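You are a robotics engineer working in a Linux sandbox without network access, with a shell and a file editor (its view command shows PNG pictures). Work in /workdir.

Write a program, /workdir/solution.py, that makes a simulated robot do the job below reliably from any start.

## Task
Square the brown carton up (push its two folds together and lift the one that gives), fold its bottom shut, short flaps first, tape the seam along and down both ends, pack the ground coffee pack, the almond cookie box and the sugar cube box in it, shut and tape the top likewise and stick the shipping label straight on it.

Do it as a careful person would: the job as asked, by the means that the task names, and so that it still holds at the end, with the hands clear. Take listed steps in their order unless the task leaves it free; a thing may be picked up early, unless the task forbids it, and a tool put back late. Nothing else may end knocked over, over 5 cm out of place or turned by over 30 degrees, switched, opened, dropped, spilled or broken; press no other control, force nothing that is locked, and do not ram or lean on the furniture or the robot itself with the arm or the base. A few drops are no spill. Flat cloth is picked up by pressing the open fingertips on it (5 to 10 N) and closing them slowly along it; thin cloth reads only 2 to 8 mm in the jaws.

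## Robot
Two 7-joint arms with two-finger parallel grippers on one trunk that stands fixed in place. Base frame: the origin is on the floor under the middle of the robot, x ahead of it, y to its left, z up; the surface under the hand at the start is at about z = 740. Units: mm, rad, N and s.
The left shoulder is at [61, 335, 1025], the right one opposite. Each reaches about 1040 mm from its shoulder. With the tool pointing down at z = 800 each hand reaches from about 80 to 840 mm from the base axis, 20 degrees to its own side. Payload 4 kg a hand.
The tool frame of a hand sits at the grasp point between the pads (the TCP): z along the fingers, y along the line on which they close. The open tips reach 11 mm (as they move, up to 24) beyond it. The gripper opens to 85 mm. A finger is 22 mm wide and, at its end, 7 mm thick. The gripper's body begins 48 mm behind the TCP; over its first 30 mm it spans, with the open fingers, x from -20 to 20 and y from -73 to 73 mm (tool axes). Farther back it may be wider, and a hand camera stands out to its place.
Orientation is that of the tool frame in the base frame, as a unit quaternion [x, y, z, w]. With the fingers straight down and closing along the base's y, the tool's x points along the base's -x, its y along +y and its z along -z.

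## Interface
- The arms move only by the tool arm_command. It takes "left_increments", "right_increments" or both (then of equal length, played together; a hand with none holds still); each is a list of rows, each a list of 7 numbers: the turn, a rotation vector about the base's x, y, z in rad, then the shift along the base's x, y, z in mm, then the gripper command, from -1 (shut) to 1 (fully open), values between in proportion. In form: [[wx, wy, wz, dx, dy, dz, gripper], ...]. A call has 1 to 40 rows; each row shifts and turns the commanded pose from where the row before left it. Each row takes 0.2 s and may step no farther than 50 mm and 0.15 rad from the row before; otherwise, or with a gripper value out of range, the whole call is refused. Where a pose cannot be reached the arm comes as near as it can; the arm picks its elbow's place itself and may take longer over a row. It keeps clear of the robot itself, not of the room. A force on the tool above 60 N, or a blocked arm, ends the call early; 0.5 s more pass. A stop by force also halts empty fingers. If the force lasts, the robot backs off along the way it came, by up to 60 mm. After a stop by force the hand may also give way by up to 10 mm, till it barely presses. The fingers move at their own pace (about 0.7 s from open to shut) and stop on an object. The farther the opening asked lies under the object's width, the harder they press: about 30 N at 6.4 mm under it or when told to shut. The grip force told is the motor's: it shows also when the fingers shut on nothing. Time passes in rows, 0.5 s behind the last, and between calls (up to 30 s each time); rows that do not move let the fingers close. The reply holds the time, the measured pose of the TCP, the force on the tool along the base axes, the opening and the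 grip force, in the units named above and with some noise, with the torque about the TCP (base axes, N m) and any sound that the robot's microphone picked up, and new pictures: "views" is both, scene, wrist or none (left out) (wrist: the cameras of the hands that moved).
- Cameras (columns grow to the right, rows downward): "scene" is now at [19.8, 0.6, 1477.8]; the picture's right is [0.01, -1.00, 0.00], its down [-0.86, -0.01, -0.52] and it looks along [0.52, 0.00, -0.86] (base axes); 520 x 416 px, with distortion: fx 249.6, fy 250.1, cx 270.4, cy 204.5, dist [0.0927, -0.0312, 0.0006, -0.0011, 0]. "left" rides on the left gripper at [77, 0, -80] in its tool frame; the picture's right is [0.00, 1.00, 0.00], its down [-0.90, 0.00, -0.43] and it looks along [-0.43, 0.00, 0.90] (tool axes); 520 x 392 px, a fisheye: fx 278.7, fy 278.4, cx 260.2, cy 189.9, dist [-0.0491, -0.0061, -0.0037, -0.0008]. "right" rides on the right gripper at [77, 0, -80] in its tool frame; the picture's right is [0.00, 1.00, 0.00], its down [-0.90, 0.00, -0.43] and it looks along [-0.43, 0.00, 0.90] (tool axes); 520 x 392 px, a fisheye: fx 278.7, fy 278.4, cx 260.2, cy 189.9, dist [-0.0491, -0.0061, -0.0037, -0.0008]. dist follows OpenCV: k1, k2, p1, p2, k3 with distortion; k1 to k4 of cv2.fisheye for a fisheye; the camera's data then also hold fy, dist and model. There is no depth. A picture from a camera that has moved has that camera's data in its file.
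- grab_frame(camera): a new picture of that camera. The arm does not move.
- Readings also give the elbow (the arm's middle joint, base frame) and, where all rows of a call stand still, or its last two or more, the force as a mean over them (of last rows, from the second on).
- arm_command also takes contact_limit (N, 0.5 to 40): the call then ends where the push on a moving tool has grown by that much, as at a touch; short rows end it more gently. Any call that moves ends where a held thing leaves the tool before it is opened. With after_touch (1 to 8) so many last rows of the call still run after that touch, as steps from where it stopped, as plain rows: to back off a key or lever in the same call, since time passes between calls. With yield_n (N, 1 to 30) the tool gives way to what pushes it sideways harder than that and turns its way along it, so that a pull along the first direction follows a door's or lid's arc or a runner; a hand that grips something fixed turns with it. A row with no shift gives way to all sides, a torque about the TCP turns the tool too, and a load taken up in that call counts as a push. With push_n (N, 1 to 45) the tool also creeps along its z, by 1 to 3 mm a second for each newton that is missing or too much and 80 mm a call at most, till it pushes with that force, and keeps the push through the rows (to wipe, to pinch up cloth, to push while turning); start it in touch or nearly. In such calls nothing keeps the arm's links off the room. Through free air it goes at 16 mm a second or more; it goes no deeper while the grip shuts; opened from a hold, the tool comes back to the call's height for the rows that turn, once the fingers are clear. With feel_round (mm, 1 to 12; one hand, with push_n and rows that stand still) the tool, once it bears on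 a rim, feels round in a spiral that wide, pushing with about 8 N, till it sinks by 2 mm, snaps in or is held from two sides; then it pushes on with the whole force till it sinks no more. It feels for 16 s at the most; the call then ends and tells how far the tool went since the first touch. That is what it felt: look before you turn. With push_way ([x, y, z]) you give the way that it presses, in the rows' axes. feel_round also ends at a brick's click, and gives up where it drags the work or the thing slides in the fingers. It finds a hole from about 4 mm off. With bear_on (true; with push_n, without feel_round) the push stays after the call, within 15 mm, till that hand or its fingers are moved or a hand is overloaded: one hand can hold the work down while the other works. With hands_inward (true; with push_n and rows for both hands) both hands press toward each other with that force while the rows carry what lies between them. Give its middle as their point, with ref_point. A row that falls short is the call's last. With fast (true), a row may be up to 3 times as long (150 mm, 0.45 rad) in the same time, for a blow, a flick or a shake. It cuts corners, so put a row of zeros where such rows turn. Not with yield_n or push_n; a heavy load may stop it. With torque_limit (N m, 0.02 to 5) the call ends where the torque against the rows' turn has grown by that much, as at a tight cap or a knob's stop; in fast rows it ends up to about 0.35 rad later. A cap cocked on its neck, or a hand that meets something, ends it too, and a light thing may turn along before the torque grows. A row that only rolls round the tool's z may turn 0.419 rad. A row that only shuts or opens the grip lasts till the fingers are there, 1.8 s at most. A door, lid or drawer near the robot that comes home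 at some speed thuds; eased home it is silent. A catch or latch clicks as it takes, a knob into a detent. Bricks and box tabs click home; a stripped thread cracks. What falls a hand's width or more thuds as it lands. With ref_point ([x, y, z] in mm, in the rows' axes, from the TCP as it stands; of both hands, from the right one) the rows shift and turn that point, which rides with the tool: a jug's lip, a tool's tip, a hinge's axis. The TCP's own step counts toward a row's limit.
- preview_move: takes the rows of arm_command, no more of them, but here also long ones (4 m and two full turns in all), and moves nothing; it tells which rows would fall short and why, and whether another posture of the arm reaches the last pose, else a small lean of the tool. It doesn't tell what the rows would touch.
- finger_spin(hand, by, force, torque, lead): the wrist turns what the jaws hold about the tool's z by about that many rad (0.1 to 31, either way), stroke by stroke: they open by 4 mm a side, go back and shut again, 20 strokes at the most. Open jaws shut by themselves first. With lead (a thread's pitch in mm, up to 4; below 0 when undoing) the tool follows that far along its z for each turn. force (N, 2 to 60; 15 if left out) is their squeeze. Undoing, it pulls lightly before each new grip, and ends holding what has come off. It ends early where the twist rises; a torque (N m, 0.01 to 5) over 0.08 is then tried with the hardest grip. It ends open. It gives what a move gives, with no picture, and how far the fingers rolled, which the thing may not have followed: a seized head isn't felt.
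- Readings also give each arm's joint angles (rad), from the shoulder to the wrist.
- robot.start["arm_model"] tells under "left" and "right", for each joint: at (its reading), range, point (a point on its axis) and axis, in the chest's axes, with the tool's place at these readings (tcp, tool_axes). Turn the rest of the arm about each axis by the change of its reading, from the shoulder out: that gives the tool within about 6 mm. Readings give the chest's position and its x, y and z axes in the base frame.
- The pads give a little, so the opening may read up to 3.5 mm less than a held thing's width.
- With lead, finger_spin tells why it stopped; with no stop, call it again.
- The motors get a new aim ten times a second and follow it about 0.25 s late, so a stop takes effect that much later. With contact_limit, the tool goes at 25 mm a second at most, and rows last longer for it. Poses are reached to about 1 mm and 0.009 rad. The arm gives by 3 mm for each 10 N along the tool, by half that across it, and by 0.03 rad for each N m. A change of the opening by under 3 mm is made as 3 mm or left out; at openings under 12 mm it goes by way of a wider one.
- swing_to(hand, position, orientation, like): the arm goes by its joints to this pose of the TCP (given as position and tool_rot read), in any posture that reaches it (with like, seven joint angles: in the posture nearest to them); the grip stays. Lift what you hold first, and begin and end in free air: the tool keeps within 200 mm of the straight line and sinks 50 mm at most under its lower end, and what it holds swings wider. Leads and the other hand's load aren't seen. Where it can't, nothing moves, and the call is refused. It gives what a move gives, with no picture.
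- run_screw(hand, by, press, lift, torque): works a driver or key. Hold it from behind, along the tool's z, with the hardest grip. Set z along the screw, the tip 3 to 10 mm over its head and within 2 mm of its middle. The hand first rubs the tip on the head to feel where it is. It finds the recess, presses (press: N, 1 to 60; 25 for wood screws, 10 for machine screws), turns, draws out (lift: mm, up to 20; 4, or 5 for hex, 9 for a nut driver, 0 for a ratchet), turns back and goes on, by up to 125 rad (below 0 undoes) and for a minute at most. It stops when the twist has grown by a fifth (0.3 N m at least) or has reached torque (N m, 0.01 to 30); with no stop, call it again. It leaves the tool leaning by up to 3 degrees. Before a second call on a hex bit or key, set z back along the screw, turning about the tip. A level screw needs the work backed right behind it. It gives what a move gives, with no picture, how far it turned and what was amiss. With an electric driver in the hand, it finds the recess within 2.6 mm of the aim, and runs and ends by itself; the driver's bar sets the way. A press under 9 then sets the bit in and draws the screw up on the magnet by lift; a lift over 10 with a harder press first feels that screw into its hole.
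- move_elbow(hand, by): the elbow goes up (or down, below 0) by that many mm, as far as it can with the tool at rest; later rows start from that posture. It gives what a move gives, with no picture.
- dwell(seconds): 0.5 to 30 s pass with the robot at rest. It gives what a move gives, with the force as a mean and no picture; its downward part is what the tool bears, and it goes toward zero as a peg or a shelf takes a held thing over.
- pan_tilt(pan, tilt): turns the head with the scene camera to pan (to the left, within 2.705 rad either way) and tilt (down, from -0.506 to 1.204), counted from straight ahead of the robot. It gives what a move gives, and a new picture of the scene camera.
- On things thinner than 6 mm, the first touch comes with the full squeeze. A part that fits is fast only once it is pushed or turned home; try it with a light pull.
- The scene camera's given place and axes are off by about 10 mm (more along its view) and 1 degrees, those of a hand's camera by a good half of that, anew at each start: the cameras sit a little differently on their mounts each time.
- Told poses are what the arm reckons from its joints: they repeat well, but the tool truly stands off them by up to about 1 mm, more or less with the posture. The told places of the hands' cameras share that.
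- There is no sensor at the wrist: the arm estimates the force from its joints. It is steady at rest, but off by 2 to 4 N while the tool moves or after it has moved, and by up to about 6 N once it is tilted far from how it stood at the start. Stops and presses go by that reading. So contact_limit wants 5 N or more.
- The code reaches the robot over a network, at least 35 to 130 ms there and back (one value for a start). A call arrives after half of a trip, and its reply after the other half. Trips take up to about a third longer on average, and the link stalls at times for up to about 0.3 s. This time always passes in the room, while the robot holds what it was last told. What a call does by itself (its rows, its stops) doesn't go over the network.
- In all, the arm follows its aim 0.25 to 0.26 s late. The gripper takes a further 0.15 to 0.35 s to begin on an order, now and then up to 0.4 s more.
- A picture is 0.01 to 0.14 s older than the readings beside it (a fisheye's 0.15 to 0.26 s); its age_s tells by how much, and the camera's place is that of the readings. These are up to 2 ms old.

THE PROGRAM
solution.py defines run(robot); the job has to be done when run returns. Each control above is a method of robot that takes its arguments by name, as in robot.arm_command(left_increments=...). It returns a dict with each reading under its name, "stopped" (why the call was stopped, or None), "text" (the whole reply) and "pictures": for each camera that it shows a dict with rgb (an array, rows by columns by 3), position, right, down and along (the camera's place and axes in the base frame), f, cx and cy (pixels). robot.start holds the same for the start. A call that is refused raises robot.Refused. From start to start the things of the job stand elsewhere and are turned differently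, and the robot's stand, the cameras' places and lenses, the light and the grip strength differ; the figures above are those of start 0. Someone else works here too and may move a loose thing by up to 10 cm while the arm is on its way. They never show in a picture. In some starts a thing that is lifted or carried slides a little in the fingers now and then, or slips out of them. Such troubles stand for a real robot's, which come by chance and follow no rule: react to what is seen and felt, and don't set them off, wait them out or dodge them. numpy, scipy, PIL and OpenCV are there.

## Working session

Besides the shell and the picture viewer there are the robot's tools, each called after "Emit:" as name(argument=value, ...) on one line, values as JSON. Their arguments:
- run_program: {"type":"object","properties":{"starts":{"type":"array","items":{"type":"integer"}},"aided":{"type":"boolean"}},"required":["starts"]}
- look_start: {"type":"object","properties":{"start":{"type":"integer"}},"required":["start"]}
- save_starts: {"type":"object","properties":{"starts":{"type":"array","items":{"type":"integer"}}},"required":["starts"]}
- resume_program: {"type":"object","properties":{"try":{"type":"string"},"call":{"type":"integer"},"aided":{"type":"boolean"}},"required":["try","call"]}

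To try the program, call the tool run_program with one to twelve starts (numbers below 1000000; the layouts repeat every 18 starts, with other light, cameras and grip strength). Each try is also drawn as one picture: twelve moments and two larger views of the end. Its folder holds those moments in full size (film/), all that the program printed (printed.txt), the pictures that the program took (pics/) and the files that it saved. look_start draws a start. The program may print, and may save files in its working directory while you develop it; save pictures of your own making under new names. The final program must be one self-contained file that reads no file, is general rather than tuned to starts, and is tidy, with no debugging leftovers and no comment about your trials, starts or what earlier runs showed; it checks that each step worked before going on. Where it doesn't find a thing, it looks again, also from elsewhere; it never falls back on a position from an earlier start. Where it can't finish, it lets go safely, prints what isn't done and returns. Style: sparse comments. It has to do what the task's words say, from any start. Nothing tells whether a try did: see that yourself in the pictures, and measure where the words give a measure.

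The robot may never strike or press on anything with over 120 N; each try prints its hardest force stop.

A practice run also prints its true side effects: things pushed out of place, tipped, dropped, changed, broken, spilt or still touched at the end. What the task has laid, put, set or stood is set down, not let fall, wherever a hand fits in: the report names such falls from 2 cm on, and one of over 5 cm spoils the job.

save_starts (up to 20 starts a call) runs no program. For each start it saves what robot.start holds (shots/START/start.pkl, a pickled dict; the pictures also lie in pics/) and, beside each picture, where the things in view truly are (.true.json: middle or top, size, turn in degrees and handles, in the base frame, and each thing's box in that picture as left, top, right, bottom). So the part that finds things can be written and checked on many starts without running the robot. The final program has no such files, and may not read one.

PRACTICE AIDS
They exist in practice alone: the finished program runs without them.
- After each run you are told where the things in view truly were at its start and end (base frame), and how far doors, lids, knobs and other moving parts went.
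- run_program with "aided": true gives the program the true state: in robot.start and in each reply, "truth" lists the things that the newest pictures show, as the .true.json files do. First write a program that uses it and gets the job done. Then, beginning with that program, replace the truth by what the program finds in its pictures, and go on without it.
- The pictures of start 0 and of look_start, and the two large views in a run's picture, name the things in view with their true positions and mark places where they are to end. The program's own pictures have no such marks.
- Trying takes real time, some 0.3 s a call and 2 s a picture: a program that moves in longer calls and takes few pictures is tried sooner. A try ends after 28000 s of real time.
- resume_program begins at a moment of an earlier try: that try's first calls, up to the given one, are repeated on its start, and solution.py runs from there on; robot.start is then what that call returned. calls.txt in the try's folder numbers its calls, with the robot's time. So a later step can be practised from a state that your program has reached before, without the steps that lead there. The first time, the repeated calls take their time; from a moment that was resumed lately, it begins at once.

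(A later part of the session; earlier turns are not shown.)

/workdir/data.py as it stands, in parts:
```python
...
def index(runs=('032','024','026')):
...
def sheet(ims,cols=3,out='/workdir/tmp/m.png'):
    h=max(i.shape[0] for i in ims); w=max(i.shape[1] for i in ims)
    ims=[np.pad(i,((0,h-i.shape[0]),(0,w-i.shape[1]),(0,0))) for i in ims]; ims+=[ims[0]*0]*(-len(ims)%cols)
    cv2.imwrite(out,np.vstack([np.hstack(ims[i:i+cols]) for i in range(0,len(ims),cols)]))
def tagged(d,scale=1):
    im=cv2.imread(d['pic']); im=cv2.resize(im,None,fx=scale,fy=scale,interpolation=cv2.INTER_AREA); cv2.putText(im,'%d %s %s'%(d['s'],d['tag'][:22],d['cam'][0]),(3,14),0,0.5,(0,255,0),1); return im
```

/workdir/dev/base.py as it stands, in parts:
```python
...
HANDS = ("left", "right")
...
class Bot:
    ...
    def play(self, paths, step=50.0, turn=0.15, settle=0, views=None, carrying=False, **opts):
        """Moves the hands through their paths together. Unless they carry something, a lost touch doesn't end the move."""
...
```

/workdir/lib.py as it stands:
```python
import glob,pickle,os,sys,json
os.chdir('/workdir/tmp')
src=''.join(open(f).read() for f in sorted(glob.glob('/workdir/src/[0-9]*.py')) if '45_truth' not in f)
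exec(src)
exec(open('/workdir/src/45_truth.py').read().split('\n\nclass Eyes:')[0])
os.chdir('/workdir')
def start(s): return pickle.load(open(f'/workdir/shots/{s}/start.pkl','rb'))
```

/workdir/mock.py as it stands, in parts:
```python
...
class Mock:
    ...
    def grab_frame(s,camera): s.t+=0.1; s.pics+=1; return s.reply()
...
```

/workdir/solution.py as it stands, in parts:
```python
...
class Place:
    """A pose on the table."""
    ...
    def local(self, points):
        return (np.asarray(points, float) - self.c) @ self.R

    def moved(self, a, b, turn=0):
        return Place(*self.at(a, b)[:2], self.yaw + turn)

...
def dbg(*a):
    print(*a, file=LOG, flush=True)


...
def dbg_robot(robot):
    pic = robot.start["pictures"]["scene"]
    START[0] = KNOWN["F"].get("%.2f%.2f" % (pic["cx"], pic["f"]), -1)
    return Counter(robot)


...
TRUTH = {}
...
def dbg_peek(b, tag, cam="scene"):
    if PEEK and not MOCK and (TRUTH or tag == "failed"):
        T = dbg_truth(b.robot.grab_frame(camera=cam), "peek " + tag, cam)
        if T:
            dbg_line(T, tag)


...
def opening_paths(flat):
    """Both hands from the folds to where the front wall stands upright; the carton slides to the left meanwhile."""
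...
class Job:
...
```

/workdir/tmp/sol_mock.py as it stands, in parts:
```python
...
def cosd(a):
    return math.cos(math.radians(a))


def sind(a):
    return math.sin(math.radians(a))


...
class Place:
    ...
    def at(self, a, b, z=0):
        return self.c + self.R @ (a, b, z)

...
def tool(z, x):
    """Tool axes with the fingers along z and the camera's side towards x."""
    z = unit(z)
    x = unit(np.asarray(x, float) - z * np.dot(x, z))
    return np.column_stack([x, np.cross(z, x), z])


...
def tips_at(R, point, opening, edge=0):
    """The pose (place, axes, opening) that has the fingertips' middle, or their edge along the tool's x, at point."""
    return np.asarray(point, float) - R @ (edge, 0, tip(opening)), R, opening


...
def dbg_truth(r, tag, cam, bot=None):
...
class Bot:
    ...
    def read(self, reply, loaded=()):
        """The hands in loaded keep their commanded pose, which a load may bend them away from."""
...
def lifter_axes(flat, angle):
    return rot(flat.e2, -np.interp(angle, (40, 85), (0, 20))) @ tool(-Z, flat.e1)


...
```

```bash
cd /workdir && ./lg 035_start55 1 400 190 | sed -n '/== 1/,$p' | head -50; echo; ./lg 035_start59 1 400 150 | sed -n '/== 4/,$p' | head -90
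```

```text
== 1 squaring the carton  call 24 t=50 
   try 546 -195 -78 cost 24 ease 0.47
#25 slide:1512 t=58 |l 542,-170,875 F0,0,0 w0 |r 616,-336,874 F0,-0,0 w0
   found flat carton 519 -214 -31.4 q 0.95 ERR 1.1 1.0 -0.4
#28 slide:1515 t=64 |l 543,-164,790 F0,-0,1 w0 |r 615,-333,789 F0,-0,1 w0
#29 slide:1516 t=66 |l 542,-165,775 F-2,2,8 w0 |r 615,-334,776 F-2,-1,12 w0
#30 slide:1517 t=70 |l 592,-176,776 F1,3,4 w0 |r 530,-347,776 F5,-0,10 w0
#31 slide:1518 t=71 |l 591,-176,877 F1,-1,-0 w0 |r 525,-346,875 F2,1,-1 w0
   found flat carton 546 -196 -76.1 q 0.95 ERR 14.5 30.2 -45.1
   try 546 -196 -76 cost 3 ease 0.39
   posture right -1.00 -> -1.00 None
#34 square:1536 t=82 |l 516,-80,850 F0,0,-0 w50 |r 610,-449,848 F2,0,1 w50
   found flat carton 545 -197 -74.5 q 0.91 ERR 14.3 28.3 -43.5
#37 square:1539 t=88 |l 514,-82,826 F1,1,-0 w50 |r 614,-448,825 F1,1,0 w50
#38 square:1540 t=91 |l 513,-83,763 F0,1,1 w50 |r 614,-448,763 F0,1,1 w50
#39 square:1541 t=93 |l 516,-91,763 F-1,2,1 w50 |r 612,-441,763 F0,1,0 w50 STOP row 5 (left hand): touch
#40 square:1548 t=97 |l 514,-80,942 F-0,3,1 w50 |r 604,-394,764 F2,0,5 w50 STOP row 17 (right hand): the arm was blocked (hand on something outside); the commanded pose is now the measured o
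FAILED a hand ran into something | run:1984 square:1548 play:492
   T failed bw=178 lw=2
   T failed c=541,-177,872 yaw=-75.0 tilt=31 bw=178 lw=2
   T failed c=541,-177,872 yaw=-75.0 tilt=31 bw=178 lw=2
#44 let_go:1965 t=99 |l 515,-81,1088 F1,0,-1 w50 |r 604,-394,764 F2,1,4 w50 heard=thud
#45 let_go:1965 t=102 |l 515,-81,1088 F1,-0,-1 w50 |r 604,-394,1087 F1,1,-0 w50
   posture right 0.09 -> 0.38 [-1.2   0.7  -1.5   1.45  0.7   1.62 -0.24]
#46 let_go:1968 t=104 |l 514,-81,1089 F1,-0,-1 w50 |r 604,-394,1088 F1,1,-0 w50
#47 let_go:1968 t=106 |l 450,379,1059 F-0,-1,-0 w85 |r 604,-394,1088 F2,0,-0 w50
#48 let_go:1968 t=110 |l 450,379,1058 F1,0,-0 w85 |r 450,-500,1058 F1,0,1 w85
#49 let_go:1968 t=111 |l 450,379,1059 F0,0,-0 w85 |r 451,-500,1060 F-0,-0,-0 w85
#50 let_go:1968 t=112 |l 450,379,1059 F0,0,0 w85 |r 450,-500,1060 F0,-1,-0 w85

== 4 taping the bottom  call 93 t=206 box 512 -198 11.1
   posture right -1.00 -> -1.00 None
#94 fetch_gun:1693 t=209 |l 474,-210,922 F2,2,17 w88 |r 558,-522,880 F-1,-1,2 w55
   found tape gun 604 -508 -3.7 q 0.92 ERR -0.2 0.3 0.3
#96 fetch_gun:1696 t=211 |l 474,-210,922 F2,2,17 w88 |r 560,-522,820 F-1,-1,1 w55
#97 fetch_gun:1697 t=213 |l 474,-210,922 F2,2,17 w88 |r 560,-522,770 F-0,-2,2 w55
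#98 fetch_gun:1697 t=216 |l 474,-210,922 F2,2,17 w88 |r 559,-522,771 F-1,-1,2 w22
#99 fetch_gun:1698 t=219 |l 474,-210,922 F2,2,17 w88 |r 560,-522,1041 F-1,-1,-3 w22
   gun droop 1.3 q 0.84 [-43.3 -17.9   1.8] TRUE 0.2 [-43.3 -17.7   1.5]
   posture right -1.00 -> 0.46 [-0.69  1.24 -1.2   0.76 -0.47  1.75 -1.13]
#101 tape_far_end:1747 t=220 |l 474,-210,922 F2,2,17 w88 |r 560,-522,1090 F-0,-1,-4 w22
   REFUSED it found no way there; nothing moved
#103 tape_far_end:1747 t=225 |l 474,-210,922 F2,2,17 w88 |r 400,-330,1100 F-0,-2,-2 w22
   REFUSED it found no way there; nothing moved
#105 tape_far_end:1747 t=229 |l 474,-210,922 F2,2,17 w88 |r 617,-282,1167 F-2,0,-2 w22
#106 tape_far_end:1747 t=230 |l 474,-210,922 F2,2,17 w88 |r 617,-282,1167 F-3,0,-2 w22
#107 tape_far_end:1748 t=232 |l 474,-210,921 F2,2,17 w88 |r 635,-175,1052 F-2,1,-3 w22
   roller 132.0 -0.0 125.2 lean -12.1  aim 132.0 126.0  F [-1.6  1.5 -3.4]
   gun droop 2.2 q 0.94 [-43.8 -18.1   2.4] TRUE 2.3 [-42.7 -17.4   1.8]
#109 bear:1739 t=235 |l 473,-211,922 F1,2,17 w88 |r 618,-181,1055 F6,3,-2 w22 heard=rip
   roller 120.8 -1.6 127.8 lean -14.1  aim 110.0 126.0  F [ 6.6  2.1 -1.9]
#110 tape_far_end:1753 t=238 |l 474,-210,922 F3,2,17 w88 |r 615,-181,1104 F2,2,0 w23 heard=rip, rip
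   roller 109.3 -1.9 176.3 lean -13.5  aim 102.7 173.0  F [2.6 1.6 0.4]
#111 tape_far_end:1754 t=241 |l 474,-210,921 F4,2,17 w88 |r 590,-184,1113 F-0,1,5 w22 heard=rip
   roller 80.3 0.6 185.6 lean -12.5  aim 80.0 182.0  F [-0.   1.5  5.3]
#112 tape_far_end:1757 t=242 |l 474,-210,921 F4,2,17 w88 |r 588,-185,1113 F0,1,4 w22
   roller 78.4 0.2 185.5 lean -12.4  aim 78.0 182.0  F [0.6 0.5 4.2]
#113 tape:1787 t=242 |l 474,-210,921 F4,2,17 w88 |r 587,-185,1113 F1,1,5 w22
   roller 77.3 0.5 185.7 lean -12.6  aim 76.0 181.0  F [1.4 0.3 5.4]
#114 tape:1790 t=244 |l 467,-188,945 F1,-0,-1 w85 |r 587,-185,1113 F-1,1,-2 w22 STOP row 3 (left hand): the held thing left the tool; the commanded po
#115 tape:1790 t=247 |l 506,-130,946 F4,1,-1 w85 |r 587,-185,1113 F-1,1,7 w22
#116 tape:1791 t=249 |l 506,-133,928 F-2,3,21 w86 |r 587,-186,1113 F-2,0,6 w22
   T side c=511,-127,861 yaw=-168.0 tilt=90 bb=90 bw=92 fb=90 ft=-2 lb=90 lw=88 rb=90 rw=88
   gun droop 2.3 q 0.93 [-43.9 -18.5   2.4] TRUE 2.3 [-43.7 -17.7   1.9]
#119 tape:1794 t=258 |l 507,-133,928 F-1,1,20 w86 |r 305,-242,1062 F-2,1,2 w22 heard=rip, rip, rip, rip, rip
   roller -93.5 -1.6 182.5 lean -51.9  aim -96.0 181.0  F [-1.6  1.4  2.1]
#120 tape_near_end:1761 t=261 |l 507,-133,928 F-1,1,21 w86 |r 284,-247,1049 F-2,1,-2 w22
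   roller -115.8 -1.1 169.0 lean -51.4  aim -117.0 170.0  F [-1.4  0.9 -1.8]
#121 bear:1739 t=263 |l 507,-133,928 F-1,1,20 w86 |r 291,-245,1050 F-5,0,-2 w22
   roller -110.3 -0.4 167.7 lean -50.6  aim -108.0 170.0  F [-4.9  1.  -2.5]
#122 bear:1739 t=264 |l 507,-133,928 F-1,1,21 w86 |r 296,-244,1050 F-7,-1,-3 w22 heard=rip
   roller -107.4 0.2 167.0 lean -49.9  aim -102.3 170.0  F [-7.3  0.3 -3. ]
#123 bear:1739 t=266 |l 508,-133,928 F-1,0,20 w86 |r 298,-243,1050 F-9,-1,-2 w22
   roller -105.2 0.1 165.8 lean -49.6  aim -99.4 170.0  F [-9.5  0.8 -2.4]
#124 bear:1739 t=267 |l 508,-133,928 F-1,0,20 w86 |r 301,-243,1050 F-8,1,-2 w23
   roller -102.9 -0.1 166.0 lean -49.6  aim -97.2 170.0  F [-8.1  2.4 -2.2]
#125 bear:1739 t=268 |l 508,-133,928 F-1,0,20 w86 |r 302,-242,1049 F-8,-1,-2 w23
   roller -101.3 0.5 165.5 lean -49.6  aim -94.9 170.0  F [-8.4  1.1 -2.4]
#126 tape_near_end:1767 t=270 |l 508,-133,928 F-1,0,20 w86 |r 303,-242,1022 F-7,-1,-2 w23 heard=rip
   roller -100.3 0.1 138.1 lean -49.8  aim -94.9 142.0  F [-7.2  0.8 -1.7]
#127 bear:1739 t=271 |l 508,-133,928 F-1,0,20 w86 |r 303,-242,1022 F-7,-1,-2 w23
   roller -100.2 0.1 138.1 lean -49.8  aim -94.9 142.0  F [-7.1  0.6 -1.7]
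#128 bear:1739 t=272 |l 508,-133,928 F-0,0,20 w86 |r 306,-241,1022 F-9,-1,-1 w24
   roller -98.2 0.5 137.7 lean -49.5  aim -92.2 142.0  F [-8.9  1.  -1. ]
#129 tape_near_end:1767 t=275 |l 508,-133,928 F-0,0,20 w86 |r 306,-242,994 F-7,0,-1 w24
   roller -97.8 0.7 110.0 lean -49.7  aim -92.2 114.0  F [-7.   1.5 -1.4]
   T down c=512,-128,861 yaw=-168.0 tilt=90 bb=90 bw=92 fb=90 ft=-2 lb=90 lw=88 rb=90 rw=88
#131 tape_near_end:1777 t=276 |l 509,-133,928 F1,-0,21 w86 |r 317,-239,1006 F-11,-1,0 w24
   roller -97.3 0.6 113.8 lean -45.3  aim -92.2 115.0  F [-11.1   1.1   0.3]
#132 tape_near_end:1777 t=278 |l 509,-133,928 F1,-0,21 w86 |r 327,-237,1019 F-11,-0,0 w24
   roller -99.2 1.3 118.4 lean -40.9  aim -92.2 120.0  F [-10.8   1.7   0.2]
#133 tape_near_end:1777 t=279 |l 509,-132,928 F1,-0,20 w86 |r 338,-235,1029 F-12,-1,2 w24
   roller -100.0 1.5 122.5 lean -36.9  aim -92.2 124.0  F [-12.1   1.8   2. ]
#134 tape_near_end:1777 t=281 |l 510,-132,928 F1,-0,20 w86 |r 347,-232,1037 F-12,-1,3 w24
   roller -99.2 1.4 125.9 lean -33.7  aim -90.2 127.0  F [-12.4   1.    3.3]
#135 tape_near_end:1777 t=282 |l 510,-132,928 F3,1,19 w86 |r 359,-230,1044 F-12,-2,4 w24
   roller -97.0 2.1 129.5 lean -30.7  aim -88.2 130.0  F [-12.5   0.6   4.2]
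FAILED the tape isn't cut | run:1984 <lambda>:1972 tape:1796 tape_near_end:1780
   T failed c=516,-125,861 yaw=-167.0 tilt=90 bb=90 bw=92 fb=90 lb=90 lw=88 rb=90 rw=88
   T failed c=516,-125,861 yaw=-167.0 tilt=90 bb=90 bw=92 fb=90 lb=90 lw=88 rb=90 rw=88
   T failed c=516,-125,861 yaw=-167.0 tilt=90 bb=90 bw=92 fb=90 lb=90 lw=88 rb=90 rw=88
#139 let_go:1965 t=284 |l 506,-130,1090 F3,-1,-3 w85 |r 365,-232,1041 F-2,1,-2 w22
#140 let_go:1965 t=285 |l 506,-130,1090 F4,1,-2 w85 |r 364,-232,1088 F-2,1,-3 w22
#141 return_gun:1716 t=289 |l 506,-130,1090 F4,2,-2 w85 |r 560,-526,1020 F-0,-1,-4 w22 heard=snap
#142 return_gun:1717 t=290 |l 506,-130,1090 F3,2,-3 w85 |r 561,-523,800 F-1,-1,-2 w22
#143 return_gun:1718 t=292 |l 506,-130,1090 F3,2,-3 w85 |r 560,-524,771 F-2,-2,2 w22
#144 return_gun:1719 t=294 |l 506,-130,1090 F3,2,-3 w85 |r 560,-523,771 F-1,-1,2 w56
#145 return_gun:1720 t=295 |l 506,-130,1090 F2,2,-2 w85 |r 560,-523,882 F1,-2,0 w56
   found tape gun 605 -509 -4.2 q 0.83 ERR 0.2 0.2 -0.2
   posture left 0.12 -> 0.34 [-1.01  0.61 -1.5   1.55  0.61  1.54 -0.5 ]
#147 let_go:1968 t=297 |l 506,-130,1090 F2,3,-1 w85 |r 560,-523,1030 F-1,-1,0 w56
#148 let_go:1968 t=300 |l 449,381,1060 F2,2,-1 w85 |r 560,-523,1030 F-1,-1,2 w56
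#149 let_go:1968 t=304 |l 450,380,1060 F2,1,1 w85 |r 560,-523,1030 F1,-2,1 w56
#150 let_go:1968 t=305 |l 450,380,1060 F2,1,0 w85 |r 450,-500,1060 F-1,-3,2 w85
#151 let_go:1968 t=306 |l 449,380,1060 F1,0,-0 w85 |r 450,-500,1060 F-0,-2,1 w85
```

```bash
cd /workdir && cat > tmp/v1.py <<'E'
exec(open('/workdir/data.py').read())
D=index(('035',))
a=[d for d in D if d['s']==55 and ('failed' in d['tag'] or 'square' in d['tag'])][-5:]
b=[d for d in D if d['s']==59 and ('failed' in d['tag'] or 'down' in d['tag'])]
sheet([tagged(d) for d in a+b],3)
E
python3 tmp/v1.py; ls runs/035_start55/film
```

```text
00_0s.png
01_11s.png
02_19s.png
03_29s.png
04_41s.png
05_47s.png
06_64s.png
07_70s.png
08_88s.png
09_97s.png
10_104s.png
11_112s.png
```

View /workdir/tmp/m.png

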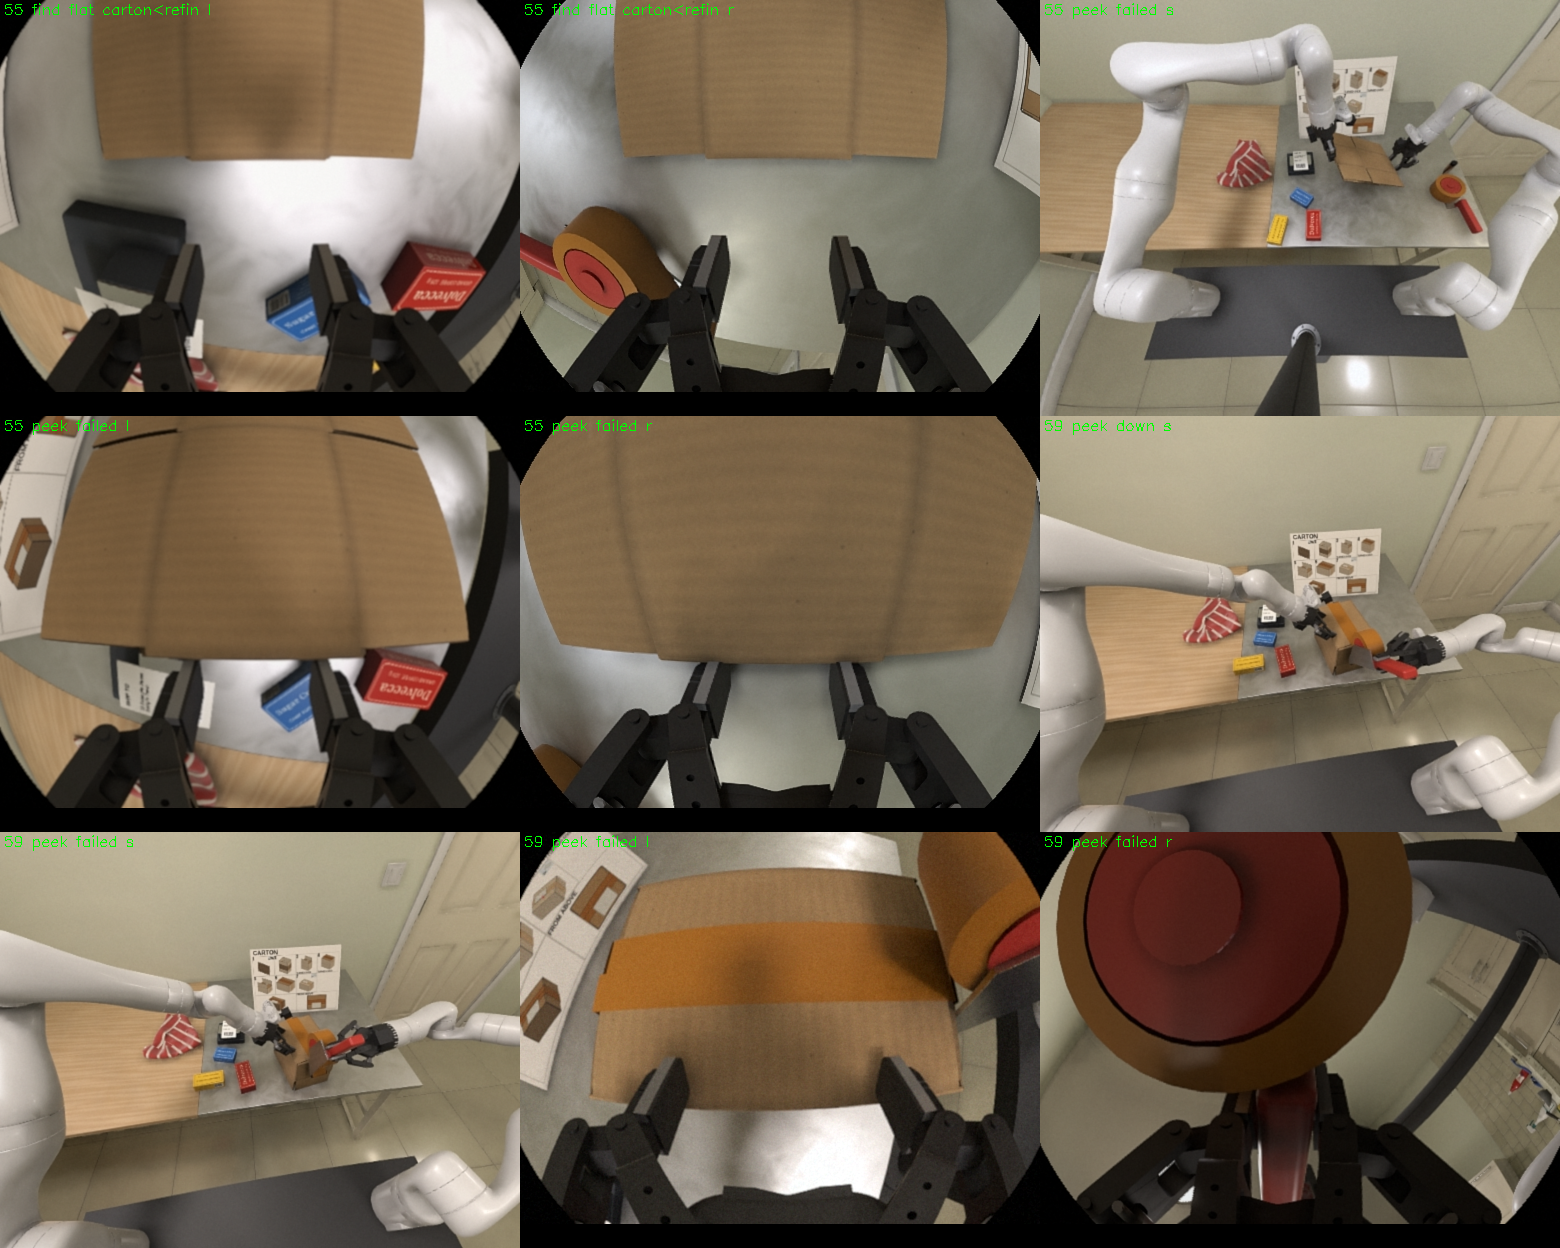

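```bash
cd /workdir && grep -h -B2 -A1 "T open" runs/032_*/log.txt runs/034_*/log.txt runs/035_*/log.txt | grep -v "^        q\|^--" | cut -c1-170 | head -40; grep -l "FAILED.*square" runs/*/log.txt | tr '\n' ' '; grep -A1 "^#3[4-9]\|^#40" runs/035_start55/log.txt | cut -c1-200; tail -12 runs/035_start55/calls.txt | cut -c1-200 | head -5
```

```text
#34 square:1089 t=58 |l 340,-131,958 F0,0,10 w51 |r 340,-451,990 F1,1,-1 w50
   T open c=339,-132,843 yaw=90.0 tilt=99 bb=-0 bt=-0 bw=81 fb=0 ft=0 lb=0 lt=0 lw=99 rb=0 rw=99
#36 square:1091 t=60 |l 340,-131,958 F0,-0,10 w51 |r 340,-178,971 F2,-0,-2 w50
#65 stand:1139 t=124 |l 430,60,1004 F0,1,-2 w85 |r 436,-221,1123 F-0,4,1 w85
   T open, bottom up c=447,-143,861 yaw=-161.0 tilt=90 bb=-0 bw=91 fb=0 ft=1 lb=0 lw=89 rb=0 rt=1 rw=89
   box off by [ 0.1 -1.2] 0.0
#73 spread:1155 t=138 |l 430,59,1064 F1,-0,-1 w85 |r 437,-222,1123 F0,-0,0 w85
   T open, bottom up c=448,-143,861 yaw=-161.0 tilt=90 bb=-17 bw=92 fb=-18 ft=0 lb=0 lw=88 rb=0 rt=1 rw=88
   box off by [ 0.9 -0.3] 0.0
#31 square:1089 t=55 |l 549,-161,957 F1,1,8 w50 |r 582,-482,991 F0,0,1 w50
   T open c=547,-160,842 yaw=96.0 tilt=100 bb=0 bt=-0 bw=80 fb=0 ft=0 lb=0 lt=0 lw=100 rb=0 rw=100
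#33 square:1091 t=57 |l 549,-161,957 F0,1,7 w50 |r 553,-211,971 F1,0,1 w50
#54 stand:1139 t=108 |l 431,60,1004 F0,1,1 w85 |r 437,-221,1123 F-0,1,0 w85
   T open, bottom up c=446,-143,861 yaw=-161.0 tilt=90 bb=0 bw=90 fb=0 ft=2 lb=0 lw=90 rb=0 rt=0 rw=90
   box off by [-0.9 -0.8] 0.0
#62 spread:1155 t=122 |l 430,59,1065 F0,-2,1 w85 |r 436,-222,1124 F-0,-0,-0 w85
   T open, bottom up c=451,-150,861 yaw=-161.0 tilt=90 bb=-13 bw=93 fb=-22 ft=-0 lb=0 lw=87 rb=0 rt=0 rw=87
   box off by [ 2.4 -8.2] 0.0
#154 spread:1155 t=315 |l 430,30,1000 F1,-1,1 w85 |r 447,-249,1057 F0,-1,-0 w85
   T open c=462,-172,792 yaw=15.0 tilt=90 bt=-40 bw=93 fb=90 ft=-40 lb=90 lt=0 lw=87 rt=0 rw=87
   box off by [ 0.2 -1.7] 0.0
#170 put_down:1345 t=340 |l 511,-233,981 F0,-1,0 w71 |r 450,-500,1060 F1,0,1 w85
   T open c=462,-172,792 yaw=15.0 tilt=90 bb=90 bt=-40 bw=93 fb=90 ft=-40 lt=0 lw=87 rb=90 rt=0 rw=87 coffee@40,-1,27,0,0
   box off by [0. 0.] 0.0
#186 put_down:1345 t=369 |l 450,379,1060 F1,-0,0 w85 |r 449,-250,978 F0,0,-1 w65
   T open c=462,-172,792 yaw=15.0 tilt=90 bb=90 bt=-40 bw=93 fb=90 ft=-40 lb=90 lt=0 lw=87 rt=0 rw=87 coffee@44,-1,27,-1,0 cookie@-40,-0,26,0,0
   box off by [0. 0.] 0.0
#202 put_down:1345 t=396 |l 508,-234,970 F-0,0,1 w67 |r 450,-500,1060 F2,0,0 w85
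   T open c=462,-172,792 yaw=15.0 tilt=90 bb=90 bt=-40 bw=93 fb=90 ft=-40 lt=0 lw=87 rb=90 rt=0 rw=87 coffee@44,-1,27,-1,0 cookie@-40,-0,26,0,0 cube@34,-1,62,0,0
   box off by [0. 0.] 0.0
#42 square:1089 t=61 |l 551,-26,950 F-1,2,-1 w50 |r 552,-350,990 F-1,1,1 w50
   T open c=554,-97,917 yaw=-83.0 tilt=48 bb=-1 bt=0 bw=178 fb=0 ft=1 lb=0 lt=-1 lw=2 rb=1
#44 square:1091 t=64 |l 552,-23,947 F-0,3,-3 w50 |r 553,-76,973 F0,-1,6 w50
#64 square:1089 t=119 |l 529,-176,958 F0,-0,8 w50 |r 528,-497,990 F0,-1,-4 w50
   T open c=532,-177,843 yaw=90.0 tilt=99 bb=-0 bt=-0 bw=81 fb=0 ft=0 lb=0 lt=0 lw=99 rb=0 rw=99
#66 square:1091 t=121 |l 529,-176,958 F1,1,8 w50 |r 528,-224,971 F0,-1,-3 w50
#91 stand:1139 t=183 |l 431,60,1003 F-0,-0,-2 w85 |r 436,-221,1123 F2,-1,1 w85
   T open, bottom up c=447,-142,861 yaw=-161.0 tilt=90 bb=-0 bw=91 fb=0 ft=2 lb=0 lt=0 lw=89 rb=0 rt=0 rw=89
   box off by [ 0.4 -0.2] 0.0
#99 spread:1155 t=197 |l 430,60,1064 F1,-1,1 w85 |r 436,-221,1123 F0,-1,0 w85
runs/034_start54/log.txt runs/034_start55/log.txt runs/034_start57/log.txt runs/034_start58/log.txt runs/034_start59/log.txt runs/034_start61/log.txt runs/034_start62/log.txt runs/034_start63/log.txt runs/034_start65/log.txt runs/034_start70/log.txt runs/035_start55/log.txt #34 square:1536 t=82 |l 516,-80,850 F0,0,-0 w50 |r 610,-449,848 F2,0,1 w50
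        q 0.30,1.21,-1.25,1.07,1.10,1.49,0.02 e436,222,1181 g0 | -0.76,1.23,-1.40,1.32,1.20,1.50,1.29 e339,-608,1173 g0
--
#37 square:1539 t=88 |l 514,-82,826 F1,1,-0 w50 |r 614,-448,825 F1,1,0 w50
        q 0.30,1.23,-1.23,1.11,1.11,1.44,-0.01 e439,221,1172 g0 | -0.74,1.25,-1.38,1.33,1.22,1.47,1.30 e345,-608,1161 g0
#38 square:1540 t=91 |l 513,-83,763 F0,1,1 w50 |r 614,-448,763 F0,1,1 w50
        q 0.30,1.32,-1.20,1.15,1.18,1.35,-0.05 e451,219,1135 g0 | -0.74,1.34,-1.32,1.37,1.29,1.38,1.27 e353,-614,1127 g0
#39 square:1541 t=93 |l 516,-91,763 F-1,2,1 w50 |r 612,-441,763 F0,1,0 w50 STOP row 5 (left hand): touch
        q 0.33,1.32,-1.19,1.11,1.18,1.36,-0.04 e448,209,1133 g0 | -0.74,1.33,-1.31,1.39,1.29,1.36,1.24 e354,-612,1130 g0
#40 square:1548 t=97 |l 514,-80,942 F-0,3,1 w50 |r 604,-394,764 F2,0,5 w50 STOP row 17 (right hand): the arm was blocked (hand on something outside); the commanded pose is now the measured one
        q 0.16,1.07,-1.38,1.19,1.04,1.40,-0.01 e423,281,1233 g0 | -0.81,1.51,-1.50,1.22,1.08,1.45,1.46 e343,-640,1056 g1
39 93.0 s arm_command
40 96.9 s arm_command
41 96.9 s grab_frame
42 97.0 s grab_frame
43 97.1 s grab_frame
```

```bash
cd /workdir && grep -l "T open c=554,-97" runs/032_*/log.txt; grep -B12 "T open c=554,-97" runs/032_*/log.txt | grep -v "        q" | cut -d- -f2- | cut -c1-170; cat > exp.py <<'E'
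"""exp.py FILE : solution.py = dev build + FILE (which defines run)"""
import sys,subprocess
subprocess.run(['python3','/workdir/mk.py','out=/workdir/tmp/base.py']+sys.argv[2:])
open('/workdir/solution.py','w').write(open('/workdir/tmp/base.py').read()+'\n\nwhole = run\n'+open(sys.argv[1]).read())
E
cat > tmp/x1.py <<'E'
def run(robot):
    job = Job.__new__(Job); job.bot = bot = Bot(dbg_robot(robot) if 'pictures' in robot.start and 'scene' in robot.start['pictures'] else robot)
    TRUTH['x'] = (0, {})
    flat = Place(545, -197, -74.5)
    flat = flat.moved(flat.local((bot.p["left"] + bot.p["right"]) / 2)[0] - 70, 0)
    dbg_peek(bot, "start")
    w = opening_paths(flat)
    for k in range(9):
        bot.play({h: w[h][k:k + 1] for h in HANDS}, step=25, settle=3)
        dbg("  l", np.round(flat.local(bot.p["left"]), 1), np.round(bot.force["left"] @ flat.R, 1), " r", np.round(flat.local(bot.p["right"]), 1), np.round(bot.force["right"] @ flat.R, 1))
        dbg_peek(bot, "k%d" % k)
        if k in (0, 3, 6): dbg_peek(bot, "k%d" % k, "left")
E
python3 exp.py tmp/x1.py
```

```text
runs/032_start10/log.txt
   try 552 -57 -90 cost 24 ease 0.50
#35 square:1078 t=48 |l 551,62,849 F1,0,2 w50 |r 552,-317,848 F0,0,-0 w50
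#39 square:1081 t=49 |l 553,62,826 F-0,-0,2 w50 |r 552,-316,826 F0,0,1 w50
#40 square:1082 t=52 |l 552,62,764 F0,0,2 w50 |r 552,-317,768 F-1,1,10 w51
#41 square:1082 t=53 |l 553,61,764 F1,0,1 w50 |r 552,-316,768 F-1,1,2 w51 STOP row 4 (left hand): touch
#42 square:1089 t=61 |l 551,-26,950 F-1,2,-1 w50 |r 552,-350,990 F-1,1,1 w50
97,917 yaw=-83.0 tilt=48 bb=-1 bt=0 bw=178 fb=0 ft=1 lb=0 lt=-1 lw=2 rb=1
1991 lines
```

Emit:
resume_program(try="035_start55", call=39, aided=true)

```text
start 55: the program ran to its end; ended at 107 s after 22 calls; force stops 0; side effects: coffee carton is still touched; coffee carton back is still touched; picture: runs/036_start55/film.png
truly, at the start (base frame, mm): brown carton middle [518.0, -214.0, 742.0], turned -31.0 degrees; ground coffee pack middle [307.0, -26.0, 760.0], turned -1.0 degrees; brown carton inside top [495.0, -252.0, 813.0], turned -31.0 degrees; almond cookie box middle [290.0, 109.0, 759.0], turned -11.0 degrees; sugar cube box middle [431.0, 22.0, 755.0], turned -124.0 degrees; shipping label middle [582.0, 26.0, 815.0], turned -85.0 degrees; red tape gun middle [425.0, -581.0, 769.0], turned 6.0 degrees; brown carton back bottom flap middle [593.0, -361.0, 751.0], turned to 0.0 degrees (shut 90.0, open 0.0); brown carton front bottom flap middle [473.0, -288.0, 742.0], turned to 0.0 degrees (shut 90.0, open 0.0); brown carton left bottom flap middle [450.0, -269.0, 748.0], turned to 0.0 degrees (shut 90.0, open 0.0); brown carton back wall middle [638.0, -287.0, 751.0], turned to 178.0 degrees (shut 90.0, open 0.0); label feeder middle [612.0, 29.0, 777.0], turned -85.0 degrees; brown carton left wall middle [492.0, -199.0, 748.0], turned to 2.0 degrees (shut 90.0, open 0.0); brown carton back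 top flap middle [683.0, -214.0, 751.0], turned to 0.0 degrees (shut 90.0, open 0.0); brown carton left top flap middle [535.0, -128.0, 748.0], turned to 0.0 degrees (shut 90.0, open 0.0); brown carton front top flap middle [563.0, -141.0, 742.0], turned to 0.0 degrees (shut 90.0, open 0.0)
truly, at the end (base frame, mm): ground coffee pack middle [307.0, -26.0, 760.0], turned -1.0 degrees; brown carton inside top [508.0, -228.0, 891.0], turned -76.0 degrees; almond cookie box middle [290.0, 109.0, 759.0], turned -11.0 degrees; sugar cube box middle [431.0, 22.0, 755.0], turned -124.0 degrees; shipping label middle [582.0, 26.0, 815.0], turned -85.0 degrees; brown carton left wall middle [539.0, -169.0, 839.0], turned to 2.0 degrees (shut 90.0, open 0.0); brown carton back wall middle [577.0, -325.0, 785.0], turned to 178.0 degrees (shut 90.0, open 0.0); brown carton left bottom flap middle [459.0, -188.0, 840.0], turned to 0.0 degrees (shut 90.0, open 0.0); brown carton left top flap middle [619.0, -149.0, 839.0], turned to 0.1 degrees (shut 90.0, open 0.0); brown carton back top flap middle [661.0, -305.0, 785.0], turned to 0.0 degrees (shut 90.0, open 0.0); brown carton back bottom flap middle [493.0, -346.0, 785.0], turned to 0.5 degrees (shut 90.0, open 0.0); brown carton front bottom flap middle [461.0, -215.0, 824.0], turned to 0.1 degrees (shut 90.0, open 0.0); brown carton front top flap middle [629.0, -174.0, 823.0], turned to 0.1 degrees (shut 90.0, open 0.0); label feeder middle [612.0, 29.0, 777.0], turned -85.0 degrees; red tape gun middle [425.0, -581.0, 769.0], turned 6.0 degrees; carton leaflet middle [882.0, -168.0, 873.0], turned -87.0 degrees
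truly, parts that move: brown carton back bottom flap turns from 90 (shut) to 0 (open) degrees: 0 at the start, 0 to 0.5 on the way, 0.5 at the end; brown carton front bottom flap turns from 90 (shut) to 0 (open) degrees: 0 at the start, 0 to 0.1 on the way, 0.1 at the end; brown carton left bottom flap turns from 90 (shut) to 0 (open) degrees: 0 at the start, 0 to 0 on the way, 0 at the end; brown carton back wall turns from 90 (shut) to 0 (open) degrees: 178 at the start, 178 to 178 on the way, 178 at the end; brown carton left wall turns from 90 (shut) to 0 (open) degrees: 2 at the start, 2 to 2 on the way, 2 at the end; brown carton back top flap turns from 90 (shut) to 0 (open) degrees: 0 at the start, 0 to 0 on the way, 0 at the end; brown carton left top flap turns from 90 (shut) to 0 (open) degrees: 0 at the start, 0 to 0.1 on the way, 0.1 at the end; brown carton front top flap turns from 90 (shut) to 0 (open) degrees: 0 at the start, 0 to 0.1 on the way, 0.1 at the end
```

```bash
cd /workdir && ./lg 036_start55 1 100 170 | grep -v "^#"
```

```text
   T start c=545,-199,742 yaw=-76.0 tilt=0 bw=178 lw=2
  l [-109.3    0.6   22.9] [-12.5  -1.7   0.9]  r [252.6   0.3  23.9] [8.8 0.9 0.1]
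   T k0 c=546,-200,742 yaw=-76.0 tilt=0 bw=178 lw=2
   T k0 bw=178 lw=2
  l [-108.8    0.3   32.4] [-12.   -1.1  -1.3]  r [253.1   0.1  23.8] [9.2 0.7 0.2]
   T k1 bw=178 lw=2
  l [-108.     0.8   43. ] [-11.3  -1.1  -2.3]  r [253.6  -0.   23.6] [9.4 0.6 0. ]
   T k2 bw=178 lw=2
  l [-106.1    0.6   56.6] [-12.4  -1.8  -1.1]  r [254.4   0.1  23.7] [10.4  1.  -0.1]
   T k3 bw=178 lw=2
   T k3 bw=178 lw=2
  l [-103.6    0.3   73.1] [-13.9  -1.1  -0. ]  r [255.4  -0.5  23.1] [11.5  1.1 -0.9]
   T k4 bw=178 lw=2
  l [-99.1   1.1  89.8] [-15.8  -2.3   1.1]  r [257.4  -0.7  22.8] [13.3  1.3 -2. ]
   T k5 bw=178 lw=2
  l [-93.4   2.1 106.7] [-18.1  -1.8   2.1]  r [259.4  -1.1  21.9] [16.3  1.8 -3.7]
   T k6 bw=178 lw=2
   T k6 bw=178 lw=2
  l [-101.5    1.9  121.9] [-21.   -1.5   3.8]  r [248.1  -1.4  21.7] [22.1  2.4 -5.2]
   T k7 bw=178 lw=2
  l [-109.     2.3  137.5] [-23.1  -2.1   4.8]  r [237.2  -1.4  22.5] [23.6  2.9 -4.7]
   T k8 bw=178 lw=2
```

```bash
cd /workdir && cat > tmp/x1.py <<'E'
def run(robot):
    bot = Bot(robot)
    TRUTH['x'] = (0, {})
    flat = Place(545, -198, -75.5)
    def left(a, reach, z):
        return tips_at(lifter_axes(flat, a), flat.at(100 - reach * cosd(a), 0, z + reach * sind(a)), 50, 11)
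    def right(lean, gap, z):
        return tips_at(tool(-Z * cosd(lean) - flat.e1 * sind(lean), -flat.e1), flat.at(240 + gap, 0, z), 50, 11)
    for zl, lean, zr in ((1.5, 17, 10.5), (2.5, 17, 8.4), (4, 17, 8.4)):
        dbg("--", zl, lean, zr)
        bot.play({"left": [left(0, 208, zl)], "right": [right(lean, 9, zr)]}, step=10, settle=2)
        opened = False
        for a in (0, 3, 6, 10, 15, 20, 25):
            bot.play({"left": [left(a, 193, zl)], "right": [right(lean, -5, zr)]}, step=25, settle=3)
            T = dbg_truth(robot.grab_frame(camera="scene"), "p", "scene")
            bw = T["back wall"]["now"]
            dbg("  a", a, np.round(flat.local(bot.p["left"]), 1), np.round(bot.force["left"] @ flat.R, 1), " r", np.round(flat.local(bot.p["right"]), 1), np.round(bot.force["right"] @ flat.R, 1), bw)
            if bw < 174: break
        bot.play({"left": [left(b, 193, zl) for b in (a / 2, 0)], "right": [right(lean, -5, zr)]}, step=25, settle=3)
        bot.play({"left": [left(0, 208, zl)], "right": [right(lean, 9, zr)]}, step=10, settle=2)
        dbg_peek(bot, "back")
E
python3 exp.py tmp/x1.py
```

```text
1991 lines
```

Emit:
resume_program(try="035_start55", call=38, aided=true)

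```text
start 55: the program ran to its end; ended at 134 s after 50 calls; force stops 0; side effects: none; picture: runs/037_start55/film.png
truly, at the start (base frame, mm): brown carton middle [518.0, -214.0, 742.0], turned -31.0 degrees; ground coffee pack middle [307.0, -26.0, 760.0], turned -1.0 degrees; brown carton inside top [495.0, -252.0, 813.0], turned -31.0 degrees; almond cookie box middle [290.0, 109.0, 759.0], turned -11.0 degrees; sugar cube box middle [431.0, 22.0, 755.0], turned -124.0 degrees; shipping label middle [582.0, 26.0, 815.0], turned -85.0 degrees; red tape gun middle [425.0, -581.0, 769.0], turned 6.0 degrees; brown carton back bottom flap middle [593.0, -361.0, 751.0], turned to 0.0 degrees (shut 90.0, open 0.0); brown carton front bottom flap middle [473.0, -288.0, 742.0], turned to 0.0 degrees (shut 90.0, open 0.0); brown carton left bottom flap middle [450.0, -269.0, 748.0], turned to 0.0 degrees (shut 90.0, open 0.0); brown carton back wall middle [638.0, -287.0, 751.0], turned to 178.0 degrees (shut 90.0, open 0.0); label feeder middle [612.0, 29.0, 777.0], turned -85.0 degrees; brown carton left wall middle [492.0, -199.0, 748.0], turned to 2.0 degrees (shut 90.0, open 0.0); brown carton back top flap middle [683.0, -214.0, 751.0], turned to 0.0 degrees (shut 90.0, open 0.0); brown carton left top flap middle [535.0, -128.0, 748.0], turned to 0.0 degrees (shut 90.0, open 0.0); brown carton front top flap middle [563.0, -141.0, 742.0], turned to 0.0 degrees (shut 90.0, open 0.0)
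truly, at the end (base frame, mm): brown carton middle [542.0, -200.0, 742.0], turned -75.0 degrees; ground coffee pack middle [307.0, -26.0, 760.0], turned -1.0 degrees; brown carton inside top [499.0, -211.0, 813.0], turned -75.0 degrees; almond cookie box middle [290.0, 109.0, 759.0], turned -11.0 degrees; sugar cube box middle [431.0, 22.0, 755.0], turned -124.0 degrees; shipping label middle [582.0, 26.0, 815.0], turned -85.0 degrees; brown carton left wall middle [535.0, -171.0, 748.0], turned to 2.0 degrees (shut 90.0, open 0.0); brown carton left top flap middle [614.0, -149.0, 748.0], turned to 0.1 degrees (shut 90.0, open 0.0); brown carton back wall middle [578.0, -335.0, 751.0], turned to 178.0 degrees (shut 90.0, open 0.0); brown carton left bottom flap middle [455.0, -192.0, 748.0], turned to 0.0 degrees (shut 90.0, open 0.0); label feeder middle [612.0, 29.0, 777.0], turned -85.0 degrees; brown carton front top flap middle [626.0, -178.0, 742.0], turned to 0.0 degrees (shut 90.0, open 0.0); brown carton back top flap middle [662.0, -313.0, 751.0], turned to 0.0 degrees (shut 90.0, open 0.0); brown carton front bottom flap middle [459.0, -222.0, 742.0], turned to 0.2 degrees (shut 90.0, open 0.0); brown carton back bottom flap middle [495.0, -357.0, 750.0], turned to 0.4 degrees (shut 90.0, open 0.0); red tape gun middle [425.0, -581.0, 769.0], turned 6.0 degrees
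truly, parts that move: brown carton back bottom flap turns from 90 (shut) to 0 (open) degrees: 0 at the start, 0 to 0.5 on the way, 0.4 at the end; brown carton front bottom flap turns from 90 (shut) to 0 (open) degrees: 0 at the start, 0 to 0.2 on the way, 0.2 at the end; brown carton left bottom flap turns from 90 (shut) to 0 (open) degrees: 0 at the start, 0 to 0 on the way, 0 at the end; brown carton back wall turns from 90 (shut) to 0 (open) degrees: 178 at the start, 173.4 to 178 on the way, 178 at the end; brown carton left wall turns from 90 (shut) to 0 (open) degrees: 2 at the start, 2 to 6.6 on the way, 2 at the end; brown carton back top flap turns from 90 (shut) to 0 (open) degrees: 0 at the start, 0 to 0 on the way, 0 at the end; brown carton left top flap turns from 90 (shut) to 0 (open) degrees: 0 at the start, 0 to 0.1 on the way, 0.1 at the end; brown carton front top flap turns from 90 (shut) to 0 (open) degrees: 0 at the start, 0 to 0.1 on the way, 0 at the end
```

```bash
cd /workdir && ./lg $(ls runs | tail -1) 1 200 170 | grep -v "^#"
```

```text
-- 1.5 17 10.5
  a 0 [-108.7    0.7   22.7] [-10.1  -0.4   2.6]  r [258.3  -1.1  28.1] [7.8 2.  0.2] 178.0
  a 3 [-108.2    0.8   30.6] [-9.1 -0.8 -1.5]  r [258.7  -1.   28.1] [8.7 1.9 0.3] 178.0
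  a 6 [-107.8    0.9   41.1] [-9.6 -0.1 -2. ]  r [258.7  -0.8  28.1] [8.8 2.  0. ] 178.0
  a 10 [-105.9    1.1   54.5] [-11.6   0.1  -1.8]  r [259.9  -1.3  27.8] [10.   1.8 -0.3] 178.0
  a 15 [-103.3    0.9   71.2] [-12.3  -0.3  -1.5]  r [260.7  -1.6  27.2] [10.7  1.7 -0.7] 178.0
  a 20 [-99.5   2.3  87.6] [-14.2  -0.6  -0.3]  r [262.1  -1.7  26.8] [12.4  2.  -1.7] 178.0
  a 25 [-94.    2.3 104.6] [-17.   -0.3   2.2]  r [264.4  -2.3  26.2] [15.4  2.1 -3.5] 178.0
   T back c=544,-199,742 yaw=-75.0 tilt=0 bw=178 lw=2
-- 2.5 17 8.4
  a 0 [-109.1    1.2   23.6] [-10.7   0.7   0.9]  r [257.8  -0.6  25.8] [7.3 2.3 0. ] 178.0
  a 3 [-108.3    1.6   32. ] [-9.5 -0.2 -2.9]  r [258.3  -0.5  25.7] [ 8.4  2.4 -0.2] 178.0
  a 6 [-108.2    1.5   42.1] [-10.1   0.7  -1.4]  r [258.5  -0.3  25.4] [ 8.4  2.5 -0.5] 178.0
  a 10 [-106.3    1.2   55.5] [-10.2   0.3  -0.9]  r [259.1  -0.6  25. ] [ 9.2  2.  -0.5] 177.4
  a 15 [-103.1    2.    72.7] [-11.7   0.3  -1. ]  r [260.2  -0.8  24.8] [10.1  2.2 -1. ] 173.4
   T back c=543,-199,742 yaw=-75.0 tilt=0 bw=178 lw=2
-- 4 17 8.4
  a 0 [-108.4    2.    25.2] [-10.4   0.6   2.3]  r [258.4  -0.7  25.7] [7.5 1.9 0.2] 178.0
  a 3 [-108.5    1.7   33.5] [-10.   -0.5  -1.7]  r [258.4  -0.8  25.4] [ 7.7  1.5 -0. ] 178.0
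  a 6 [-108.     1.6   43.6] [-10.3  -0.1  -1.8]  r [258.5  -0.9  25.3] [ 7.8  1.5 -0.4] 178.0
  a 10 [-106.3    1.4   57.6] [-11.1   0.4  -1.8]  r [259.1  -1.1  24.9] [ 8.7  1.  -0.5] 178.0
  a 15 [-103.3    1.7   74. ] [-11.2   0.4   0. ]  r [259.9  -1.2  24.7] [ 9.7  1.4 -1.2] 178.0
  a 20 [-98.9   2.5  90.7] [-13.2  -0.7  -0.3]  r [261.5  -1.4  24.3] [11.6  1.4 -1.9] 178.0
  a 25 [-93.6   2.6 106.6] [-15.5  -1.5   2.5]  r [263.3  -1.7  23.7] [13.8  1.4 -3. ] 178.0
   T back c=542,-200,742 yaw=-75.0 tilt=0 bw=178 lw=2
```

```bash
cd /workdir && cat > tmp/x1.py <<'E'
def run(robot):
    bot = Bot(robot)
    TRUTH['x'] = (0, {})
    flat = Place(545, -198, -75.5)
    def left(reach, z):
        return tips_at(lifter_axes(flat, 0), flat.at(100 - reach, 0, z), 50, 11)
    def right(lean, a, reach, z):
        return tips_at(tool(-Z * cosd(lean) - flat.e1 * sind(lean), -flat.e1), flat.at(100 + reach * cosd(a), 0, z + reach * sind(a)), 50, 11)
    for zl, lean, zr, sq in ((1.5, 0, 2, 5), (3, 0, 2, 2), (3, 0, 5, 5), (1.5, 17, 10, 5), (3, 17, 8.4, 5), (4.5, 10, 6, 5)):
        dbg("--", zl, lean, zr, sq)
        bot.play({"left": [left(208, zl)], "right": [right(lean, 0, 149, zr)]}, step=10, settle=2)
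        for a in (0, 3, 6, 10, 15, 20, 25):
            bot.play({"left": [left(199 - sq, zl)], "right": [right(lean, a, 140 - sq, zr)]}, step=25, settle=3)
            T = dbg_truth(robot.grab_frame(camera="scene"), "p", "scene")
            bw = T["back wall"]["now"]
            dbg("  a", a, np.round(flat.local(bot.p["left"]), 1), np.round(bot.force["left"] @ flat.R, 1), " r", np.round(flat.local(bot.p["right"]), 1), np.round(bot.force["right"] @ flat.R, 1), bw)
            if bw < 170: break
        bot.play({"left": [left(199 - sq, zl)], "right": [right(lean, b, 140 - sq, zr) for b in (a / 2, 0)]}, step=25, settle=3)
        bot.play({"left": [left(208, zl)], "right": [right(lean, 0, 149, zr)]}, step=10, settle=2)
        dbg_peek(bot, "back")
E
python3 exp.py tmp/x1.py
```

```text
1991 lines
```

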